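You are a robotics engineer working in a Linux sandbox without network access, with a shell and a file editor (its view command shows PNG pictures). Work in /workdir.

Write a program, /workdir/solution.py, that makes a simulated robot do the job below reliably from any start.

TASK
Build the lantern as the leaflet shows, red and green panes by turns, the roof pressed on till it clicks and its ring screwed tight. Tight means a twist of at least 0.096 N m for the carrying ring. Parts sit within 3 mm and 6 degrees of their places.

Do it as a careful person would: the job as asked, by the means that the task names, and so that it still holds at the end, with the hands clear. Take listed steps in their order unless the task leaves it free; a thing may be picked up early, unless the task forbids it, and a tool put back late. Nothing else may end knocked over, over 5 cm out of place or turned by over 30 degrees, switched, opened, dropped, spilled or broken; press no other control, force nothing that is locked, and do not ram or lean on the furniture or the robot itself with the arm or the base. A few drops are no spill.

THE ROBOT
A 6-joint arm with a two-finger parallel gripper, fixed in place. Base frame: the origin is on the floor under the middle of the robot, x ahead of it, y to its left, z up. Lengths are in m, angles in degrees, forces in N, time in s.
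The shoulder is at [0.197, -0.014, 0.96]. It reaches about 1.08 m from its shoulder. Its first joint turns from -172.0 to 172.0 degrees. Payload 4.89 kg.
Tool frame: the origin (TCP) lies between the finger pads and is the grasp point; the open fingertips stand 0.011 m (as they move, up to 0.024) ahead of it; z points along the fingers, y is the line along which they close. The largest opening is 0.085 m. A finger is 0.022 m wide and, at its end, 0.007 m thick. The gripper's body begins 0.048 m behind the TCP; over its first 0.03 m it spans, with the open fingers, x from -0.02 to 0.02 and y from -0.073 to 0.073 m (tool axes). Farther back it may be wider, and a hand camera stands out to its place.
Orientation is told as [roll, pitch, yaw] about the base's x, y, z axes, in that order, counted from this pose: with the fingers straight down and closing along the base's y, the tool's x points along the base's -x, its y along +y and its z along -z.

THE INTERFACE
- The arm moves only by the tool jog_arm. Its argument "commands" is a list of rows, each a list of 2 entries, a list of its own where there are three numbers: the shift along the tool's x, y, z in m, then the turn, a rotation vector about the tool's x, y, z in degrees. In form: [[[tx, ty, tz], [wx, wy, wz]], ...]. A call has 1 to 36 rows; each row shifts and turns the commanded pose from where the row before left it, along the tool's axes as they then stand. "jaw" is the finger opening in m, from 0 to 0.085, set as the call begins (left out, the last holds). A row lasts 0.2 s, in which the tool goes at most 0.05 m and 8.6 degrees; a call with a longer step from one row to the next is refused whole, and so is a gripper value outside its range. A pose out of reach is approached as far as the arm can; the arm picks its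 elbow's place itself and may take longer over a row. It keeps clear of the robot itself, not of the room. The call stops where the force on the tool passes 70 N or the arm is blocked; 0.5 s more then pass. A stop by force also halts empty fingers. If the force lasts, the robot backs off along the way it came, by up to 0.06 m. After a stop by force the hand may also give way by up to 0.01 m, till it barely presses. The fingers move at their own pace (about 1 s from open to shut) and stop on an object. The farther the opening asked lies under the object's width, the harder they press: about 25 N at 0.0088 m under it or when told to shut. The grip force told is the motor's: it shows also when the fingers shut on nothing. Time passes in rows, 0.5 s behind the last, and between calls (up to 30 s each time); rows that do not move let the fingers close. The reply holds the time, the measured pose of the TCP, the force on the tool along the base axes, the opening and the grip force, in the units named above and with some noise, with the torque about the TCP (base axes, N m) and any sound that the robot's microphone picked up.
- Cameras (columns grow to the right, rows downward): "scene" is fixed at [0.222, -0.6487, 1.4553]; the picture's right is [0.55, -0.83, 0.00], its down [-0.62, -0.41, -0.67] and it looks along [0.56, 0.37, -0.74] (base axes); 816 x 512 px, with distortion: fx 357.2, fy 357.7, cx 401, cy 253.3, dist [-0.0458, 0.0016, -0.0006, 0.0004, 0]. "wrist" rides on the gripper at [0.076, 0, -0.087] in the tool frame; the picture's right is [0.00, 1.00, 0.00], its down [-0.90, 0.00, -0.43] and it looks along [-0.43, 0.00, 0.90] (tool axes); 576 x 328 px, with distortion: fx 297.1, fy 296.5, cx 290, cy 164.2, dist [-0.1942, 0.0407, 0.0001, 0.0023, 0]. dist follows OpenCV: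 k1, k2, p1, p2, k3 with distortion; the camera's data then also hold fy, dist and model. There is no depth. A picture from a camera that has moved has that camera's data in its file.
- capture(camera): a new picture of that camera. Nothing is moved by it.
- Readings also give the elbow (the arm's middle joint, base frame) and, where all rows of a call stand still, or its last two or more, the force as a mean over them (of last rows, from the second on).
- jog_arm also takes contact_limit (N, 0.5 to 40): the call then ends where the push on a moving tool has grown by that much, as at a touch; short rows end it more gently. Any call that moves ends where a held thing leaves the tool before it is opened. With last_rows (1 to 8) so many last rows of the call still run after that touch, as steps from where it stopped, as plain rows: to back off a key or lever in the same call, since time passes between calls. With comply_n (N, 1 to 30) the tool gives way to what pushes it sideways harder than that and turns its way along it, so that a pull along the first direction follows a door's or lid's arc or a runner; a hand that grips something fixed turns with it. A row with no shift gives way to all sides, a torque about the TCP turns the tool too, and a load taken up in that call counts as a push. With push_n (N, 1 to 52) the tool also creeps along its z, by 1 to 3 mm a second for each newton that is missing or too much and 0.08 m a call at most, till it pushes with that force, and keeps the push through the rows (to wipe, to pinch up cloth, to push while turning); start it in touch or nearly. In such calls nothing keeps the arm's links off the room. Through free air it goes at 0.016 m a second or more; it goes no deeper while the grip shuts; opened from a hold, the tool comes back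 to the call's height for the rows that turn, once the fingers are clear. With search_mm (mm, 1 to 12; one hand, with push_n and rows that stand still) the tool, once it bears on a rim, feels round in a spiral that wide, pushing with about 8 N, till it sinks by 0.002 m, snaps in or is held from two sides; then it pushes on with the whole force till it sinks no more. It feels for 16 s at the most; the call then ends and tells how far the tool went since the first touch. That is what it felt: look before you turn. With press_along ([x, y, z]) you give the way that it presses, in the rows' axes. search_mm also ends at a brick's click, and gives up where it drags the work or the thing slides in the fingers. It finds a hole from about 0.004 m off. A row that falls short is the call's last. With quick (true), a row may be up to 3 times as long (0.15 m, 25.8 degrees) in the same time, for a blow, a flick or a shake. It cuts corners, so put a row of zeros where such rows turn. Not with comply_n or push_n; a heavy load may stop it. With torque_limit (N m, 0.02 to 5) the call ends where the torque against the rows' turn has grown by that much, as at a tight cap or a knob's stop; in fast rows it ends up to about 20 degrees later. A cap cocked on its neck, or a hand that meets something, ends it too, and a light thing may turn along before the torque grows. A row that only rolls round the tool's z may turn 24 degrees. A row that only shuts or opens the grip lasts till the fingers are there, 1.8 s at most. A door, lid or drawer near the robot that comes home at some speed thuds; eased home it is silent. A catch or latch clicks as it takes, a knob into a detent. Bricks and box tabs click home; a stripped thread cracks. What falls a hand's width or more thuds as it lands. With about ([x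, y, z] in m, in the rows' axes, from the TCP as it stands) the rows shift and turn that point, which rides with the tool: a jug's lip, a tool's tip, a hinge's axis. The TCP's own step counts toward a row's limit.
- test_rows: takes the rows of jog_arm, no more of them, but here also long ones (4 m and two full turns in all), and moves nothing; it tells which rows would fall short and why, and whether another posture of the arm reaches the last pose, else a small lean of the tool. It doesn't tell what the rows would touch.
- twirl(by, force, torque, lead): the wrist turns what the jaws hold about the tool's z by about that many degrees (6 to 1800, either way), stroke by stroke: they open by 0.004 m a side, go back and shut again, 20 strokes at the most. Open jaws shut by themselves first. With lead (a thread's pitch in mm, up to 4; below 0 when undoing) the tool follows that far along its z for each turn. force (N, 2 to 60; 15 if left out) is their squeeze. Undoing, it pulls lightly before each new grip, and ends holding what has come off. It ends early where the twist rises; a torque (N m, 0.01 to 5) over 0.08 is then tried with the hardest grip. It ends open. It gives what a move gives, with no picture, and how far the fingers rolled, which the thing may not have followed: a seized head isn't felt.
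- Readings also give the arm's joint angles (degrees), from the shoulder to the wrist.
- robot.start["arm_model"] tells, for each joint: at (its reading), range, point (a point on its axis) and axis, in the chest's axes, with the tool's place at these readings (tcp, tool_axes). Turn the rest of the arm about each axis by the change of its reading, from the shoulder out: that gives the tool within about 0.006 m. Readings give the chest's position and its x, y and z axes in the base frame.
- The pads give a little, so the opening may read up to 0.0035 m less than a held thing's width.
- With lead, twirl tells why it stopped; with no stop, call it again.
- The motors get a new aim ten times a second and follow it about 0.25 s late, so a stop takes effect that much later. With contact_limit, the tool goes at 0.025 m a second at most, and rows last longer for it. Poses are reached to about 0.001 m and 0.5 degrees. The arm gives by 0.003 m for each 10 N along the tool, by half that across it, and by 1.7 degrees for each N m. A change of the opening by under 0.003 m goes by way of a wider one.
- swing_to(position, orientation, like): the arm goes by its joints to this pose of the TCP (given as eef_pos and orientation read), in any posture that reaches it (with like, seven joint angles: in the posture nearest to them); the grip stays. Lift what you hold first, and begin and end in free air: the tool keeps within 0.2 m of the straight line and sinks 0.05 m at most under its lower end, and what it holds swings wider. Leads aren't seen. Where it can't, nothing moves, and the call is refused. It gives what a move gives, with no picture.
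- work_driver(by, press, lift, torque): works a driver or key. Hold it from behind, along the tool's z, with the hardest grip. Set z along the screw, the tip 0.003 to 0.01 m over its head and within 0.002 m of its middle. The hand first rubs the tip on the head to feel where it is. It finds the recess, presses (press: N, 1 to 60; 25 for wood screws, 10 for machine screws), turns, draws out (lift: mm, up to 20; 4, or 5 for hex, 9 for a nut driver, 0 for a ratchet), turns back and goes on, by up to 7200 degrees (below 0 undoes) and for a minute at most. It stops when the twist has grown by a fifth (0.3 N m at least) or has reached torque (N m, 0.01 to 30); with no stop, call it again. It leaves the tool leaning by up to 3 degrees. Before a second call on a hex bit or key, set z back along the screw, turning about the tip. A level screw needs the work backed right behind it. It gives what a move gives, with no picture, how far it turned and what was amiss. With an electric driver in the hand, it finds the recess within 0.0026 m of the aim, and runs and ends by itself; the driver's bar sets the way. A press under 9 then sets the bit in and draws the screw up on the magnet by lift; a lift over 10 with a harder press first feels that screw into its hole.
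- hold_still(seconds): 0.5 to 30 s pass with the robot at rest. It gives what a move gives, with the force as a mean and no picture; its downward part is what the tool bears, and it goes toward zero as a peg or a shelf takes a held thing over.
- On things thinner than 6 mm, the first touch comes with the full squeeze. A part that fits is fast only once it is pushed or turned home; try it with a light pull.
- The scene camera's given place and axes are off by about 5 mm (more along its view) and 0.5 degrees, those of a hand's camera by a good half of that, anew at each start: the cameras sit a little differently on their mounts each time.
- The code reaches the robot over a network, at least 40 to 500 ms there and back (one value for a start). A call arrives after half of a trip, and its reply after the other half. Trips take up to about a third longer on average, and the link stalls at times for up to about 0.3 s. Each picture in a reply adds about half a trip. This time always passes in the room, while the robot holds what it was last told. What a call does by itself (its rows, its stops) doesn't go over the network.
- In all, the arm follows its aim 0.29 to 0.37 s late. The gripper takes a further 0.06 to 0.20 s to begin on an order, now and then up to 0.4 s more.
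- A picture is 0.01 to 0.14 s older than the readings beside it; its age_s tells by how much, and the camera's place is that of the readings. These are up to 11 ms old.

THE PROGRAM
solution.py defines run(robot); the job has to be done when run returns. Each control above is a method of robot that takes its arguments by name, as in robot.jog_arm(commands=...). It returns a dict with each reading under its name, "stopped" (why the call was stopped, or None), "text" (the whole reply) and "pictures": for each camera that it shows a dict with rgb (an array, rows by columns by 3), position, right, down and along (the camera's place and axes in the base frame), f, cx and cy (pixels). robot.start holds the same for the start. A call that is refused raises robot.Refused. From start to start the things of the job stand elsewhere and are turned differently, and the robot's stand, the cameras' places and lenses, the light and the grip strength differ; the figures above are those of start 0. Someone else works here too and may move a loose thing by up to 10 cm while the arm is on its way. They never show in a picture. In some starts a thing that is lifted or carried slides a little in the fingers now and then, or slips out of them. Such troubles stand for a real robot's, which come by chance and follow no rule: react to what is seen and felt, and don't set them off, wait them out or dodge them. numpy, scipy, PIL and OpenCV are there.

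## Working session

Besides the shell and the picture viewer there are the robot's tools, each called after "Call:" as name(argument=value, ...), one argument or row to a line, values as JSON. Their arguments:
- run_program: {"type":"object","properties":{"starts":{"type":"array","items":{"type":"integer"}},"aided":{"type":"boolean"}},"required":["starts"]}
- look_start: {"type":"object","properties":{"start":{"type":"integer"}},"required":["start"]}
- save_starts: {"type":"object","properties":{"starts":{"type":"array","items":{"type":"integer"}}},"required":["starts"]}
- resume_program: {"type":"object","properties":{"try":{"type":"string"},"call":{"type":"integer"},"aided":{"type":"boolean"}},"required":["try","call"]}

Start 0 reads:
time: 0.0
eef_pos: [0.1546, -0.4056, 1.0751]
orientation: [-0.1, 0.0, 0.0]
ft_force: [1.1, 0.8, -0.3]
wrist_torque: [-0.03, -0.04, 0.01]
gripper_width: 0.0852
grasp_force: 0.1
joint angles: [-95.6, -12.8, 0.0, 111.2, 98.5, 90.0, -95.6]
elbow: [0.0759, 0.093, 1.3752]
chest position: [-0.0001, -0.0001, 0.9599]
chest axes: [[1.0, 0.0, 0.0], [0.0, 1.0, 0.0], [0.0, 0.0, 1.0]]
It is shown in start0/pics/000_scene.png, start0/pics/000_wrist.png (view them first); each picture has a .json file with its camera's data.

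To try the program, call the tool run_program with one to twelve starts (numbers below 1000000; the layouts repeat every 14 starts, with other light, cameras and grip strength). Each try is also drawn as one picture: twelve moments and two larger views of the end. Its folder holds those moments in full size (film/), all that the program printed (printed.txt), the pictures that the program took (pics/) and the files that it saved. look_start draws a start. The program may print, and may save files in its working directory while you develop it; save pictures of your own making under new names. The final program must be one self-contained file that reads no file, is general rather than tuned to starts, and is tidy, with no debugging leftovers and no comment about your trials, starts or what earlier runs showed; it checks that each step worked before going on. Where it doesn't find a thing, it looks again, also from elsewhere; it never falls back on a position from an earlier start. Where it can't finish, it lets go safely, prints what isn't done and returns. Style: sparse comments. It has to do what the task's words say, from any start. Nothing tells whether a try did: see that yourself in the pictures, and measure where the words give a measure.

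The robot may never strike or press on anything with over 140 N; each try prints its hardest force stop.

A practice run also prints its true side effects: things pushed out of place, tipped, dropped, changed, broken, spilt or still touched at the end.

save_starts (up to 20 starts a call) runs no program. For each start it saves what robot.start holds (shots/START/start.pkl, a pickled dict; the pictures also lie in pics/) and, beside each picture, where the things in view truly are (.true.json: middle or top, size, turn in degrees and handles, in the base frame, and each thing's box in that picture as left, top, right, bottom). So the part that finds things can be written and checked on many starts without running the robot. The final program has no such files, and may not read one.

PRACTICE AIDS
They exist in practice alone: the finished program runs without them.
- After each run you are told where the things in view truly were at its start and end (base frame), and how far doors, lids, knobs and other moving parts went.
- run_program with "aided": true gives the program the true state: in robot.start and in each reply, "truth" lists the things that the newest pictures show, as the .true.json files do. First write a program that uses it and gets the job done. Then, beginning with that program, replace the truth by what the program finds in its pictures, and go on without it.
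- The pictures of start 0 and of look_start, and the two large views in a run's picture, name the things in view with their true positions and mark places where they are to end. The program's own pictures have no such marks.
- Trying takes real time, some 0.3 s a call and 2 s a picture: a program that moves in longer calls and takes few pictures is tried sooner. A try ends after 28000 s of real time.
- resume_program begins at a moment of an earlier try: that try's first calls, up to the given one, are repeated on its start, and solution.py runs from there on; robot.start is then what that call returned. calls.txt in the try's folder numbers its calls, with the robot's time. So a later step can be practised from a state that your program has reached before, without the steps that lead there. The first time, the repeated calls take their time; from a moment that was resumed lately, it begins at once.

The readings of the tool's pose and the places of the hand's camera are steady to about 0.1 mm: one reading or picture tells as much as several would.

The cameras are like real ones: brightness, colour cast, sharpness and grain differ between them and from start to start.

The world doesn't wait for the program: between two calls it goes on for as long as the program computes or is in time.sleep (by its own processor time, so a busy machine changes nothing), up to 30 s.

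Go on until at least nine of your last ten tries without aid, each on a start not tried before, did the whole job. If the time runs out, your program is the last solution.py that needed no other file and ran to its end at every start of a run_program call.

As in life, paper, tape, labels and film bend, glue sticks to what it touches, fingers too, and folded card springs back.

```bash
cd /workdir; ls -laR . | head -50; cat start0/pics/*.json; nproc; free -g; python3 -c "import cv2, scipy, numpy; print(cv2.__version__, scipy.__version__, numpy.__version__)"; pip list 2>/dev/null
```

```text
.:
total 16
drwxr-xr-x  4 agent agent 4096 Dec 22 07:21 .
drwxr-xr-x 22 root  root  4096 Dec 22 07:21 ..
drwxr-xr-x  2 agent agent 4096 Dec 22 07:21 pics
drwxr-xr-x  3 agent agent 4096 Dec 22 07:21 start0

./pics:
total 8
drwxr-xr-x 2 agent agent 4096 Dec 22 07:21 .
drwxr-xr-x 4 agent agent 4096 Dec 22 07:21 ..

./start0:
total 12
drwxr-xr-x 3 agent agent 4096 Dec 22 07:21 .
drwxr-xr-x 4 agent agent 4096 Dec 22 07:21 ..
drwxr-xr-x 2 agent agent 4096 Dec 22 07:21 pics

./start0/pics:
total 820
drwxr-xr-x 2 agent agent   4096 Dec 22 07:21 .
drwxr-xr-x 3 agent agent   4096 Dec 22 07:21 ..
-rw-r--r-- 1 agent agent    277 Jan  1  1970 000_scene.json
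-rw-r--r-- 1 agent agent 572914 Jan  1  1970 000_scene.png
-rw-r--r-- 1 agent agent    272 Jan  1  1970 000_wrist.json
-rw-r--r-- 1 agent agent 246224 Jan  1  1970 000_wrist.png
{"position": [0.222, -0.6487, 1.4553], "right": [0.5519, -0.8339, 0.0], "down": [-0.6205, -0.4106, -0.6681], "along": [0.5571, 0.3687, -0.7441], "f": 357.2, "cx": 401.0, "cy": 253.3, "fy": 357.7, "dist": [-0.0458, 0.0016, -0.0006, 0.0004, 0], "model": "radial", "age_s": 0.022}{"position": [0.0785, -0.4052, 1.1621], "right": [-0.0021, 1.0, -0.0006], "down": [0.9033, 0.0022, 0.429], "along": [0.429, 0.0003, -0.9033], "f": 297.1, "cx": 290.0, "cy": 164.2, "fy": 296.5, "dist": [-0.1942, 0.0407, 0.0001, 0.0023, 0], "model": "radial", "age_s": 0.02}2
               total        used        free      shared  buff/cache   available
Mem:               3           0           3           0           0           3
Swap:              0           0           0
4.12.0 1.16.1 2.3.5
```

View /workdir/start0/pics/000_scene.png

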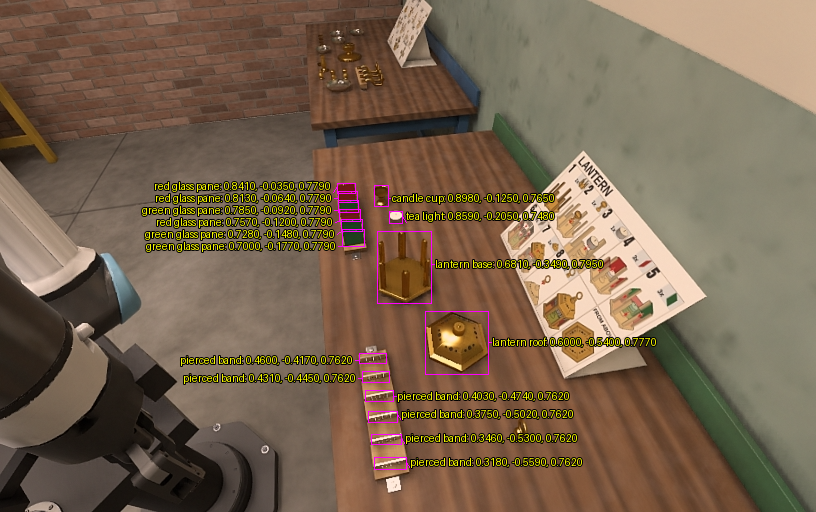

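View /workdir/start0/pics/000_wrist.png

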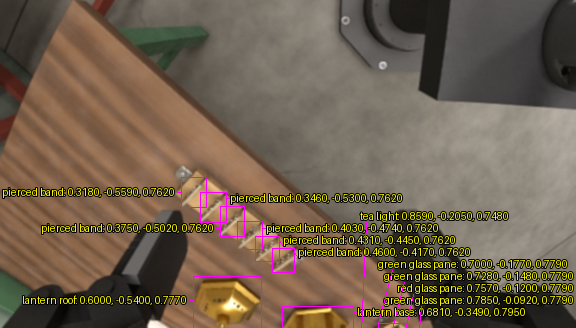

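Call:
save_starts(
  starts=[0,1,2,3,4,5,6,7,8,9,10,11,12,13],
)

```text
shots/0: start.pkl, pics/000_scene.true.json, pics/000_wrist.true.json
shots/1: start.pkl, pics/000_scene.true.json, pics/000_wrist.true.json
shots/2: start.pkl, pics/000_scene.true.json, pics/000_wrist.true.json
shots/3: start.pkl, pics/000_scene.true.json, pics/000_wrist.true.json
shots/4: start.pkl, pics/000_scene.true.json, pics/000_wrist.true.json
shots/5: start.pkl, pics/000_scene.true.json, pics/000_wrist.true.json
shots/6: start.pkl, pics/000_scene.true.json, pics/000_wrist.true.json
shots/7: start.pkl, pics/000_scene.true.json, pics/000_wrist.true.json
shots/8: start.pkl, pics/000_scene.true.json, pics/000_wrist.true.json
shots/9: start.pkl, pics/000_scene.true.json, pics/000_wrist.true.json
shots/10: start.pkl, pics/000_scene.true.json, pics/000_wrist.true.json
shots/11: start.pkl, pics/000_scene.true.json, pics/000_wrist.true.json
shots/12: start.pkl, pics/000_scene.true.json, pics/000_wrist.true.json
shots/13: start.pkl, pics/000_scene.true.json, pics/000_wrist.true.json
```

```bash
cd /workdir; ls -R shots/0; cat shots/0/pics/000_scene.true.json; echo; cat shots/0/pics/000_wrist.true.json; python3 -c "
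import pickle
d=pickle.load(open('shots/0/start.pkl','rb'))
for k,v in d.items():
    if k=='pictures':
        for c,p in v.items(): print(c,{a:(b if a!='rgb' else b.shape) for a,b in p.items()})
    else: print(k,':',v)
"
```

```text
shots/0:
pics
start.pkl

shots/0/pics:
000_scene.json
000_scene.png
000_scene.true.json
000_wrist.json
000_wrist.png
000_wrist.true.json
{"time_s": 0.0, "things": [{"name": "lantern base", "centre": [0.681, -0.349, 0.795], "size": [0.13, 0.15, 0.11], "yaw": -113.0, "tilt": 0, "foot_top_z": [0.74, 0.85], "box": [377, 231, 431, 303]}, {"name": "red glass pane", "centre": [0.841, -0.035, 0.779], "size": [0.053, 0.003, 0.062], "yaw": -45.0, "tilt": 0, "foot_top_z": [0.748, 0.81], "box": [337, 183, 355, 193]}, {"name": "red glass pane", "centre": [0.813, -0.064, 0.779], "size": [0.053, 0.003, 0.062], "yaw": -45.0, "tilt": 0, "foot_top_z": [0.748, 0.81], "box": [338, 191, 357, 202]}, {"name": "green glass pane", "centre": [0.785, -0.092, 0.779], "size": [0.053, 0.003, 0.062], "yaw": -45.0, "tilt": 0, "foot_top_z": [0.748, 0.81], "box": [338, 200, 358, 212]}, {"name": "red glass pane", "centre": [0.757, -0.12, 0.779], "size": [0.053, 0.003, 0.062], "yaw": -45.0, "tilt": 0, "foot_top_z": [0.748, 0.81], "box": [339, 209, 360, 221]}, {"name": "green glass pane", "centre": [0.728, -0.148, 0.779], "size": [0.053, 0.003, 0.062], "yaw": -45.0, "tilt": 0, "foot_top_z": [0.748, 0.81], "box": [341, 219, 362, 231]}, {"name": "green glass pane", "centre": [0.7, -0.177, 0.779], "size": [0.053, 0.003, 0.062], "yaw": -45.0, "tilt": 0, "foot_top_z": [0.748, 0.81], "box": [342, 229, 364, 246]}, {"name": "pierced band", "centre": [0.46, -0.417, 0.762], "size": [0.053, 0.003, 0.028], "yaw": -45.0, "tilt": 0, "foot_top_z": [0.748, 0.776], "box": [359, 353, 386, 363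]}, {"name": "pierced band", "centre": [0.431, -0.445, 0.762], "size": [0.053, 0.003, 0.028], "yaw": -45.0, "tilt": 0, "foot_top_z": [0.748, 0.776], "box": [362, 371, 389, 382]}, {"name": "pierced band", "centre": [0.403, -0.474, 0.762], "size": [0.053, 0.003, 0.028], "yaw": -45.0, "tilt": 0, "foot_top_z": [0.748, 0.776], "box": [365, 390, 393, 401]}, {"name": "pierced band", "centre": [0.375, -0.502, 0.762], "size": [0.053, 0.003, 0.028], "yaw": -45.0, "tilt": 0, "foot_top_z": [0.748, 0.776], "box": [368, 411, 397, 422]}, {"name": "pierced band", "centre": [0.346, -0.53, 0.762], "size": [0.053, 0.003, 0.028], "yaw": -45.0, "tilt": 0, "foot_top_z": [0.748, 0.776], "box": [371, 434, 401, 444]}, {"name": "pierced band", "centre": [0.318, -0.559, 0.762], "size": [0.053, 0.003, 0.028], "yaw": -45.0, "tilt": 0, "foot_top_z": [0.748, 0.776], "box": [374, 457, 406, 469]}, {"name": "candle cup", "centre": [0.898, -0.125, 0.765], "size": [0.045, 0.045, 0.05], "yaw": -2.0, "tilt": 0, "foot_top_z": [0.74, 0.79], "box": [374, 185, 388, 206]}, {"name": "tea light", "centre": [0.859, -0.205, 0.748], "size": [0.038, 0.038, 0.017], "yaw": -41.0, "tilt": 0, "foot_top_z": [0.74, 0.757], "box": [389, 211, 402, 223]}, {"name": "lantern roof", "centre": [0.6, -0.54, 0.777], "size": [0.126, 0.145, 0.074], "yaw": 127.0, "tilt": 0, "foot_top_z": [0.74, 0.814], "box": [425, 311, 488, 374]}]}
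{"time_s": 0.0, "things": [{"name": "lantern base", "centre": [0.681, -0.349, 0.795], "size": [0.13, 0.15, 0.11], "yaw": -113.0, "tilt": 0, "foot_top_z": [0.74, 0.85], "box": [282, 306, 353, 362]}, {"name": "red glass pane", "centre": [0.841, -0.035, 0.779], "size": [0.053, 0.003, 0.062], "yaw": -45.0, "tilt": 0, "foot_top_z": [0.748, 0.81]}, {"name": "red glass pane", "centre": [0.813, -0.064, 0.779], "size": [0.053, 0.003, 0.062], "yaw": -45.0, "tilt": 0, "foot_top_z": [0.748, 0.81]}, {"name": "green glass pane", "centre": [0.785, -0.092, 0.779], "size": [0.053, 0.003, 0.062], "yaw": -45.0, "tilt": 0, "foot_top_z": [0.748, 0.81], "box": [418, 341, 425, 350]}, {"name": "red glass pane", "centre": [0.757, -0.12, 0.779], "size": [0.053, 0.003, 0.062], "yaw": -45.0, "tilt": 0, "foot_top_z": [0.748, 0.81], "box": [404, 335, 423, 356]}, {"name": "green glass pane", "centre": [0.728, -0.148, 0.779], "size": [0.053, 0.003, 0.062], "yaw": -45.0, "tilt": 0, "foot_top_z": [0.748, 0.81], "box": [392, 329, 416, 357]}, {"name": "green glass pane", "centre": [0.7, -0.177, 0.779], "size": [0.053, 0.003, 0.062], "yaw": -45.0, "tilt": 0, "foot_top_z": [0.748, 0.81], "box": [378, 323, 407, 355]}, {"name": "pierced band", "centre": [0.46, -0.417, 0.762], "size": [0.053, 0.003, 0.028], "yaw": -45.0, "tilt": 0, "foot_top_z": [0.748, 0.776], "box": [272, 248, 294, 272]}, {"name": "pierced band", "centre": [0.431, -0.445, 0.762], "size": [0.053, 0.003, 0.028], "yaw": -45.0, "tilt": 0, "foot_top_z": [0.748, 0.776], "box": [255, 236, 279, 261]}, {"name": "pierced band", "centre": [0.403, -0.474, 0.762], "size": [0.053, 0.003, 0.028], "yaw": -45.0, "tilt": 0, "foot_top_z": [0.748, 0.776], "box": [237, 221, 262, 249]}, {"name": "pierced band", "centre": [0.375, -0.502, 0.762], "size": [0.053, 0.003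, 0.028], "yaw": -45.0, "tilt": 0, "foot_top_z": [0.748, 0.776], "box": [220, 206, 244, 236]}, {"name": "pierced band", "centre": [0.346, -0.53, 0.762], "size": [0.053, 0.003, 0.028], "yaw": -45.0, "tilt": 0, "foot_top_z": [0.748, 0.776], "box": [200, 192, 226, 222]}, {"name": "pierced band", "centre": [0.318, -0.559, 0.762], "size": [0.053, 0.003, 0.028], "yaw": -45.0, "tilt": 0, "foot_top_z": [0.748, 0.776], "box": [181, 177, 206, 207]}, {"name": "candle cup", "centre": [0.898, -0.125, 0.765], "size": [0.045, 0.045, 0.05], "yaw": -2.0, "tilt": 0, "foot_top_z": [0.74, 0.79]}, {"name": "tea light", "centre": [0.859, -0.205, 0.748], "size": [0.038, 0.038, 0.017], "yaw": -41.0, "tilt": 0, "foot_top_z": [0.74, 0.757], "box": [360, 355, 373, 360]}, {"name": "lantern roof", "centre": [0.6, -0.54, 0.777], "size": [0.126, 0.145, 0.074], "yaw": 127.0, "tilt": 0, "foot_top_z": [0.74, 0.814], "box": [193, 276, 261, 330]}]}stopped : None
text : time: 0.0
eef_pos: [0.1546, -0.4056, 1.0751]
orientation: [-0.1, 0.0, 0.0]
ft_force: [1.1, 0.8, -0.3]
wrist_torque: [-0.03, -0.04, 0.01]
gripper_width: 0.0852
grasp_force: 0.1
joint angles: [-95.6, -12.8, 0.0, 111.2, 98.5, 90.0, -95.6]
elbow: [0.0759, 0.093, 1.3752]
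chest position: [-0.0001, -0.0001, 0.9599]
chest axes: [[1.0, 0.0, 0.0], [0.0, 1.0, 0.0], [0.0, 0.0, 1.0]]
time : 0.0
eef_pos : [0.1546, -0.4056, 1.0751]
orientation : [-0.1, 0.0, 0.0]
ft_force : [1.1, 0.8, -0.3]
wrist_torque : [-0.03, -0.04, 0.01]
gripper_width : 0.0852
grasp_force : 0.1
joint angles : [-95.6, -12.8, 0.0, 111.2, 98.5, 90.0, -95.6]
elbow : [0.0759, 0.093, 1.3752]
chest position : [-0.0001, -0.0001, 0.9599]
chest axes : [[1.0, 0.0, 0.0], [0.0, 1.0, 0.0], [0.0, 0.0, 1.0]]
scene {'position': array([ 0.222 , -0.6487,  1.4553]), 'right': array([ 0.5519, -0.8339,  0.    ]), 'down': array([-0.6205, -0.4106, -0.6681]), 'along': array([ 0.5571,  0.3687, -0.7441]), 'f': 357.2, 'cx': 401.0, 'cy': 253.3, 'fy': 357.7, 'dist': array([-0.0458,  0.0016, -0.0006,  0.0004,  0.    ]), 'model': 'radial', 'age_s': 0.022, 'rgb': (512, 816, 3)}
wrist {'position': array([ 0.0785, -0.4052,  1.1621]), 'right': array([-2.1e-03,  1.0e+00, -6.0e-04]), 'down': array([0.9033, 0.0022, 0.429 ]), 'along': array([ 4.290e-01,  3.000e-04, -9.033e-01]), 'f': 297.1, 'cx': 290.0, 'cy': 164.2, 'fy': 296.5, 'dist': array([-1.942e-01,  4.070e-02,  1.000e-04,  2.300e-03,  0.000e+00]), 'model': 'radial', 'age_s': 0.02, 'rgb': (328, 576, 3)}
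arm_model : {'at': [-95.63, -12.8, 0.0, 111.22, 98.54, 90.01, -95.63], 'range': [[-170.0, 170.0], [-95.0, 112.0], [0.0, 0.0], [2.0, 164.0], [-66.0, 273.0], [-170.0, 170.0], [-175.0, 175.0]], 'point': [[0.06, 0.0, 0.0], [0.1973, -0.0135, 0.0], [0.1973, -0.0135, 0.0], [0.0762, 0.093, 0.4144], [0.0382, -0.2929, 0.357], [0.1646, -0.3054, 0.357], [0.1547, -0.4051, 0.2573]], 'axis': [[0.0, 0.0, 1.0], [0.9952, -0.098, 0.0], [0.0, 0.0, 0.0], [0.9952, -0.098, 0.0], [-0.9952, 0.098, 0.0], [0.098, 0.9952, -0.0021], [-0.0004, -0.002, -1.0]], 'slides': [False, False, False, False, False, False, False], 'tcp': [0.1547, -0.4054, 0.1152], 'tool_axes': [[-1.0, -0.0001, 0.0004], [-0.0001, 1.0, -0.002], [-0.0004, -0.002, -1.0]]}
```

```bash
cd /workdir; mkdir -p v; python3 -c "
import pickle,cv2,numpy as np
ims=[]
for s in range(14):
    d=pickle.load(open(f'shots/{s}/start.pkl','rb'))
    im=d['pictures']['scene']['rgb'][:,:,::-1].copy()
    cv2.putText(im,str(s),(10,30),0,1,(0,255,255),2)
    ims.append(im)
    p=d['pictures']['scene']
    print(s,d['eef_pos'],d['orientation'],d['joint angles'],p['position'],p['along'],p['f'],im.shape,d['pictures']['wrist']['f'],d['pictures']['wrist']['rgb'].shape, d['chest position'])
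for k in range(0,14,4):
    a=ims[k:k+4]
    while len(a)<4:a.append(a[0]*0)
    cv2.imwrite(f'v/m{k}.png',np.vstack([np.hstack(a[:2]),np.hstack(a[2:])]))
cv2.imwrite('v/leaf.png',cv2.resize(ims[0][140:390,490:720],None,fx=4,fy=4,interpolation=cv2.INTER_CUBIC))
cv2.imwrite('v/parts.png',cv2.resize(ims[0][170:500,320:560],None,fx=4,fy=4,interpolation=cv2.INTER_CUBIC))
"
python3 -c "
import json
for s in range(14):
    t=json.load(open(f'/workdir/shots/{s}/pics/000_scene.true.json'))['things']
    print('---',s)
    for o in t: print(' ',o['name'],o['centre'],o['size'],o['yaw'],o['tilt'], {k:v for k,v in o.items() if k not in('name','centre','size','yaw','tilt','foot_top_z','box')} or '')
" | awk '!/pierced|glass/ || (c[$1 $2]++%3==0)'
```

```text
0 [0.1546, -0.4056, 1.0751] [-0.1, 0.0, 0.0] [-95.6, -12.8, 0.0, 111.2, 98.5, 90.0, -95.6] [ 0.222  -0.6487  1.4553] [ 0.5571  0.3687 -0.7441] 357.2 (512, 816, 3) 297.1 (328, 576, 3) [-0.0001, -0.0001, 0.9599]
1 [0.4953, -0.0865, 1.0165] [0.0, 0.0, 0.0] [-28.8, -6.6, 0.0, 115.0, 108.4, 90.0, -28.8] [0.0518 0.4969 1.298 ] [ 5.075e-01 -8.616e-01  7.000e-04] 363.5 (512, 816, 3) 297.1 (328, 576, 3) [-0.0001, -0.0001, 0.96]
2 [0.5466, -0.149, 0.9969] [0.0, 0.0, 0.0] [-32.3, 3.6, 0.0, 108.1, 111.8, 90.0, -32.3] [0.2227 0.648  1.2967] [ 0.7453 -0.5679 -0.3492] 361.1 (512, 816, 3) 297.1 (328, 576, 3) [-0.0, 0.0001, 0.9599]
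3 [0.2726, -0.3945, 1.0434] [0.0, 0.0, 0.0] [-79.1, -7.1, 0.0, 111.3, 104.2, 90.0, -79.1] [ 0.4001 -0.6477  1.4553] [ 0.0458  0.662  -0.7481] 339.6 (512, 816, 3) 297.1 (328, 576, 3) [0.0, 0.0, 0.9598]
4 [0.2154, -0.4735, 1.0626] [0.0, 0.0, 0.0] [-87.4, -0.5, 0.0, 102.3, 101.8, 90.0, -87.4] [0.4017 0.4972 1.4566] [ 0.4791 -0.7913 -0.3798] 433.0 (512, 816, 3) 297.1 (328, 576, 3) [0.0001, -0.0, 0.9599]
5 [0.3979, -0.2543, 1.0127] [0.0, 0.0, 0.0] [-55.4, -9.5, 0.0, 118.1, 108.5, 90.0, -55.4] [0.0511 0.6469 1.4568] [ 0.3249 -0.8861 -0.3306] 445.5 (512, 816, 3) 297.1 (328, 576, 3) [-0.0001, -0.0001, 0.96]
6 [0.479, -0.1642, 1.0335] [0.0, 0.0, 0.0] [-38.7, -6.4, 0.0, 112.3, 105.8, 90.0, -38.7] [0.0518 0.647  1.4574] [ 0.5027 -0.8522 -0.1452] 355.1 (512, 816, 3) 297.1 (328, 576, 3) [0.0001, 0.0, 0.9602]
7 [0.5466, 0.1238, 1.051] [0.0, 0.0, 0.0] [-1.2, 0.4, 0.0, 103.2, 103.6, 90.0, -1.2] [0.0521 0.4974 1.297 ] [ 0.5926 -0.7487 -0.2969] 457.1 (512, 816, 3) 297.1 (328, 576, 3) [-0.0002, 0.0001, 0.9601]
8 [0.5593, 0.0415, 1.0922] [0.0, -0.1, 0.0] [-10.8, -0.9, 0.0, 98.3, 97.5, 90.0, -10.7] [0.053  0.4982 1.2974] [ 0.8404 -0.5213 -0.1481] 385.6 (512, 816, 3) 297.1 (328, 576, 3) [-0.0002, -0.0, 0.96]
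9 [0.3763, -0.4381, 1.1022] [0.0, 0.0, 0.0] [-68.5, 4.5, 0.0, 91.2, 95.8, 90.0, -68.5] [ 0.401  -0.6487  1.4548] [ 0.2826  0.3726 -0.8839] 414.2 (512, 816, 3) 297.1 (328, 576, 3) [0.0, -0.0002, 0.9601]
10 [0.3654, -0.4914, 1.0296] [0.0, 0.0, 0.0] [-71.5, 11.5, 0.0, 94.0, 105.5, 90.0, -71.5] [0.4014 0.6477 1.4557] [ 0.3928 -0.6625 -0.6378] 406.9 (512, 816, 3) 297.1 (328, 576, 3) [-0.0001, -0.0, 0.9599]
11 [0.5602, 0.0205, 1.0884] [0.0, 0.0, 0.0] [-13.2, -0.8, 0.0, 98.8, 98.0, 90.0, -13.2] [0.0531 0.4987 1.4569] [ 0.876  -0.3731 -0.3056] 353.1 (512, 816, 3) 297.1 (328, 576, 3) [-0.0003, -0.0002, 0.9602]
12 [0.5502, 0.1063, 0.9995] [0.0, 0.0, 0.0] [-3.3, 2.5, 0.0, 108.9, 111.4, 90.0, -3.3] [ 0.2228 -0.4995  1.2959] [ 0.7924  0.1325 -0.5954] 354.1 (512, 816, 3) 297.1 (328, 576, 3) [0.0001, -0.0, 0.9601]
13 [0.4244, -0.428, 1.0585] [0.0, 0.0, 0.1] [-63.4, 8.4, 0.0, 93.4, 101.8, 90.0, -63.4] [0.4004 0.4971 1.296 ] [ 0.0931 -0.8304 -0.5493] 433.2 (512, 816, 3) 297.1 (328, 576, 3) [-0.0001, -0.0, 0.96]
--- 0
  lantern base [0.681, -0.349, 0.795] [0.13, 0.15, 0.11] -113.0 0 
  red glass pane [0.841, -0.035, 0.779] [0.053, 0.003, 0.062] -45.0 0 
  green glass pane [0.785, -0.092, 0.779] [0.053, 0.003, 0.062] -45.0 0 
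  pierced band [0.46, -0.417, 0.762] [0.053, 0.003, 0.028] -45.0 0 
  pierced band [0.375, -0.502, 0.762] [0.053, 0.003, 0.028] -45.0 0 
  candle cup [0.898, -0.125, 0.765] [0.045, 0.045, 0.05] -2.0 0 
  tea light [0.859, -0.205, 0.748] [0.038, 0.038, 0.017] -41.0 0 
  lantern roof [0.6, -0.54, 0.777] [0.126, 0.145, 0.074] 127.0 0 
--- 1
  lantern base [0.838, -0.272, 0.795] [0.13, 0.15, 0.11] -133.0 0 
  red glass pane [0.983, 0.035, 0.779] [0.053, 0.003, 0.062] -45.0 0 
  green glass pane [0.926, -0.021, 0.779] [0.053, 0.003, 0.062] -45.0 0 
  pierced band [0.601, -0.346, 0.762] [0.053, 0.003, 0.028] -45.0 0 
  pierced band [0.516, -0.431, 0.762] [0.053, 0.003, 0.028] -45.0 0 
  candle cup [1.008, -0.034, 0.765] [0.045, 0.045, 0.05] 44.0 0 
  tea light [1.064, -0.084, 0.748] [0.038, 0.038, 0.017] -134.0 0 
  lantern roof [0.722, -0.455, 0.777] [0.126, 0.145, 0.074] 28.0 0 
--- 2
  lantern base [0.99, -0.31, 0.795] [0.13, 0.15, 0.11] 56.0 0 
  red glass pane [0.983, -0.035, 0.779] [0.053, 0.003, 0.062] -45.0 0 
  green glass pane [0.926, -0.092, 0.779] [0.053, 0.003, 0.062] -45.0 0 
  pierced band [0.601, -0.417, 0.762] [0.053, 0.003, 0.028] -45.0 0 
  pierced band [0.516, -0.502, 0.762] [0.053, 0.003, 0.028] -45.0 0 
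  candle cup [0.83, -0.519, 0.765] [0.045, 0.045, 0.05] 117.0 0 
  tea light [0.833, -0.386, 0.748] [0.038, 0.038, 0.017] -167.0 0 
  lantern roof [0.66, -0.639, 0.777] [0.126, 0.145, 0.074] 98.0 0 
--- 3
  lantern base [0.867, -0.318, 0.795] [0.13, 0.15, 0.11] 122.0 0 
  red glass pane [1.018, 0.0, 0.779] [0.053, 0.003, 0.062] -45.0 0 
  green glass pane [0.962, -0.057, 0.779] [0.053, 0.003, 0.062] -45.0 0 
  pierced band [0.636, -0.382, 0.762] [0.053, 0.003, 0.028] -45.0 0 
  pierced band [0.552, -0.467, 0.762] [0.053, 0.003, 0.028] -45.0 0 
  candle cup [1.119, -0.122, 0.765] [0.045, 0.045, 0.05] 23.0 0 
  tea light [0.976, -0.178, 0.748] [0.038, 0.038, 0.017] 123.0 0 
  lantern roof [0.729, -0.568, 0.777] [0.126, 0.145, 0.074] -129.0 0 
--- 4
  lantern base [0.834, -0.338, 0.795] [0.13, 0.15, 0.11] 50.0 0 
  red glass pane [0.877, 0.0, 0.779] [0.053, 0.003, 0.062] -45.0 0 
  green glass pane [0.82, -0.057, 0.779] [0.053, 0.003, 0.062] -45.0 0 
  pierced band [0.495, -0.382, 0.762] [0.053, 0.003, 0.028] -45.0 0 
  pierced band [0.41, -0.467, 0.762] [0.053, 0.003, 0.028] -45.0 0 
  candle cup [0.909, -0.077, 0.765] [0.045, 0.045, 0.05] 53.0 0 
  tea light [0.508, -0.242, 0.748] [0.038, 0.038, 0.017] -136.0 0 
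  lantern roof [0.582, -0.639, 0.777] [0.126, 0.145, 0.074] -68.0 0 
--- 5
  lantern base [0.874, -0.329, 0.795] [0.13, 0.15, 0.11] 91.0 0 
  red glass pane [1.018, 0.071, 0.779] [0.053, 0.003, 0.062] -45.0 0 
  green glass pane [0.962, 0.014, 0.779] [0.053, 0.003, 0.062] -45.0 0 
  pierced band [0.636, -0.311, 0.762] [0.053, 0.003, 0.028] -45.0 0 
  pierced band [0.552, -0.396, 0.762] [0.053, 0.003, 0.028] -45.0 0 
  candle cup [0.796, -0.196, 0.765] [0.045, 0.045, 0.05] -33.0 0 
  tea light [0.972, -0.116, 0.748] [0.038, 0.038, 0.017] -51.0 0 
  lantern roof [0.735, -0.478, 0.777] [0.126, 0.145, 0.074] 23.0 0 
--- 6
  lantern base [0.763, -0.296, 0.795] [0.13, 0.15, 0.11] -38.0 0 
  red glass pane [0.948, 0.0, 0.779] [0.053, 0.003, 0.062] -45.0 0 
  green glass pane [0.891, -0.057, 0.779] [0.053, 0.003, 0.062] -45.0 0 
  pierced band [0.566, -0.382, 0.762] [0.053, 0.003, 0.028] -45.0 0 
  pierced band [0.481, -0.467, 0.762] [0.053, 0.003, 0.028] -45.0 0 
  candle cup [0.981, -0.288, 0.765] [0.045, 0.045, 0.05] -101.0 0 
  tea light [0.967, -0.182, 0.748] [0.038, 0.038, 0.017] 154.0 0 
  lantern roof [0.618, -0.559, 0.777] [0.126, 0.145, 0.074] 113.0 0 
--- 7
  lantern base [0.764, -0.259, 0.795] [0.13, 0.15, 0.11] -139.0 0 
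  red glass pane [0.983, 0.035, 0.779] [0.053, 0.003, 0.062] -45.0 0 
  green glass pane [0.926, -0.021, 0.779] [0.053, 0.003, 0.062] -45.0 0 
  pierced band [0.601, -0.346, 0.762] [0.053, 0.003, 0.028] -45.0 0 
  pierced band [0.516, -0.431, 0.762] [0.053, 0.003, 0.028] -45.0 0 
  candle cup [0.92, -0.24, 0.765] [0.045, 0.045, 0.05] -16.0 0 
  tea light [1.018, -0.277, 0.748] [0.038, 0.038, 0.017] -19.0 0 
  lantern roof [0.726, -0.53, 0.777] [0.126, 0.145, 0.074] 107.0 0 
--- 8
  lantern base [0.758, -0.332, 0.795] [0.13, 0.15, 0.11] -63.0 0 
  red glass pane [0.912, -0.035, 0.779] [0.053, 0.003, 0.062] -45.0 0 
  green glass pane [0.856, -0.092, 0.779] [0.053, 0.003, 0.062] -45.0 0 
  pierced band [0.53, -0.417, 0.762] [0.053, 0.003, 0.028] -45.0 0 
  pierced band [0.445, -0.502, 0.762] [0.053, 0.003, 0.028] -45.0 0 
  candle cup [0.914, -0.24, 0.765] [0.045, 0.045, 0.05] 131.0 0 
  tea light [0.682, -0.23, 0.748] [0.038, 0.038, 0.017] 138.0 0 
  lantern roof [0.65, -0.507, 0.777] [0.126, 0.145, 0.074] -71.0 0 
--- 9
  lantern base [0.748, -0.218, 0.795] [0.13, 0.15, 0.11] 151.0 0 
  red glass pane [1.018, 0.071, 0.779] [0.053, 0.003, 0.062] -45.0 0 
  green glass pane [0.962, 0.014, 0.779] [0.053, 0.003, 0.062] -45.0 0 
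  pierced band [0.636, -0.311, 0.762] [0.053, 0.003, 0.028] -45.0 0 
  pierced band [0.552, -0.396, 0.762] [0.053, 0.003, 0.028] -45.0 0 
  candle cup [0.896, -0.425, 0.765] [0.045, 0.045, 0.05] -104.0 0 
  tea light [0.911, -0.247, 0.748] [0.038, 0.038, 0.017] 19.0 0 
  lantern roof [0.711, -0.488, 0.777] [0.126, 0.145, 0.074] -150.0 0 
--- 10
  lantern base [0.618, -0.238, 0.795] [0.13, 0.15, 0.11] -33.0 0 
  red glass pane [0.841, -0.035, 0.779] [0.053, 0.003, 0.062] -45.0 0 
  green glass pane [0.785, -0.092, 0.779] [0.053, 0.003, 0.062] -45.0 0 
  pierced band [0.46, -0.417, 0.762] [0.053, 0.003, 0.028] -45.0 0 
  pierced band [0.375, -0.502, 0.762] [0.053, 0.003, 0.028] -45.0 0 
  candle cup [0.883, -0.182, 0.765] [0.045, 0.045, 0.05] 113.0 0 
  tea light [0.802, 0.014, 0.748] [0.038, 0.038, 0.017] -141.0 0 
  lantern roof [0.598, -0.537, 0.777] [0.126, 0.145, 0.074] 167.0 0 
--- 11
  lantern base [0.807, -0.208, 0.795] [0.13, 0.15, 0.11] 92.0 0 
  red glass pane [0.912, 0.106, 0.779] [0.053, 0.003, 0.062] -45.0 0 
  green glass pane [0.856, 0.049, 0.779] [0.053, 0.003, 0.062] -45.0 0 
  pierced band [0.53, -0.276, 0.762] [0.053, 0.003, 0.028] -45.0 0 
  pierced band [0.445, -0.361, 0.762] [0.053, 0.003, 0.028] -45.0 0 
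  candle cup [0.659, -0.392, 0.765] [0.045, 0.045, 0.05] -144.0 0 
  tea light [1.037, 0.06, 0.748] [0.038, 0.038, 0.017] 75.0 0 
  lantern roof [0.634, -0.598, 0.777] [0.126, 0.145, 0.074] 60.0 0 
--- 12
  lantern base [0.75, -0.146, 0.795] [0.13, 0.15, 0.11] 3.0 0 
  red glass pane [1.018, 0.071, 0.779] [0.053, 0.003, 0.062] -45.0 0 
  green glass pane [0.962, 0.014, 0.779] [0.053, 0.003, 0.062] -45.0 0 
  pierced band [0.636, -0.311, 0.762] [0.053, 0.003, 0.028] -45.0 0 
  pierced band [0.552, -0.396, 0.762] [0.053, 0.003, 0.028] -45.0 0 
  candle cup [0.929, -0.266, 0.765] [0.045, 0.045, 0.05] 127.0 0 
  tea light [0.95, -0.158, 0.748] [0.038, 0.038, 0.017] -144.0 0 
  lantern roof [0.693, -0.456, 0.777] [0.126, 0.145, 0.074] 123.0 0 
--- 13
  lantern base [0.765, -0.3, 0.795] [0.13, 0.15, 0.11] 117.0 0 
  red glass pane [0.912, 0.035, 0.779] [0.053, 0.003, 0.062] -45.0 0 
  green glass pane [0.856, -0.021, 0.779] [0.053, 0.003, 0.062] -45.0 0 
  pierced band [0.53, -0.346, 0.762] [0.053, 0.003, 0.028] -45.0 0 
  pierced band [0.445, -0.431, 0.762] [0.053, 0.003, 0.028] -45.0 0 
  candle cup [0.91, -0.163, 0.765] [0.045, 0.045, 0.05] -86.0 0 
  tea light [1.013, 0.057, 0.748] [0.038, 0.038, 0.017] 161.0 0 
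  lantern roof [0.582, -0.582, 0.777] [0.126, 0.145, 0.074] 4.0 0 
```

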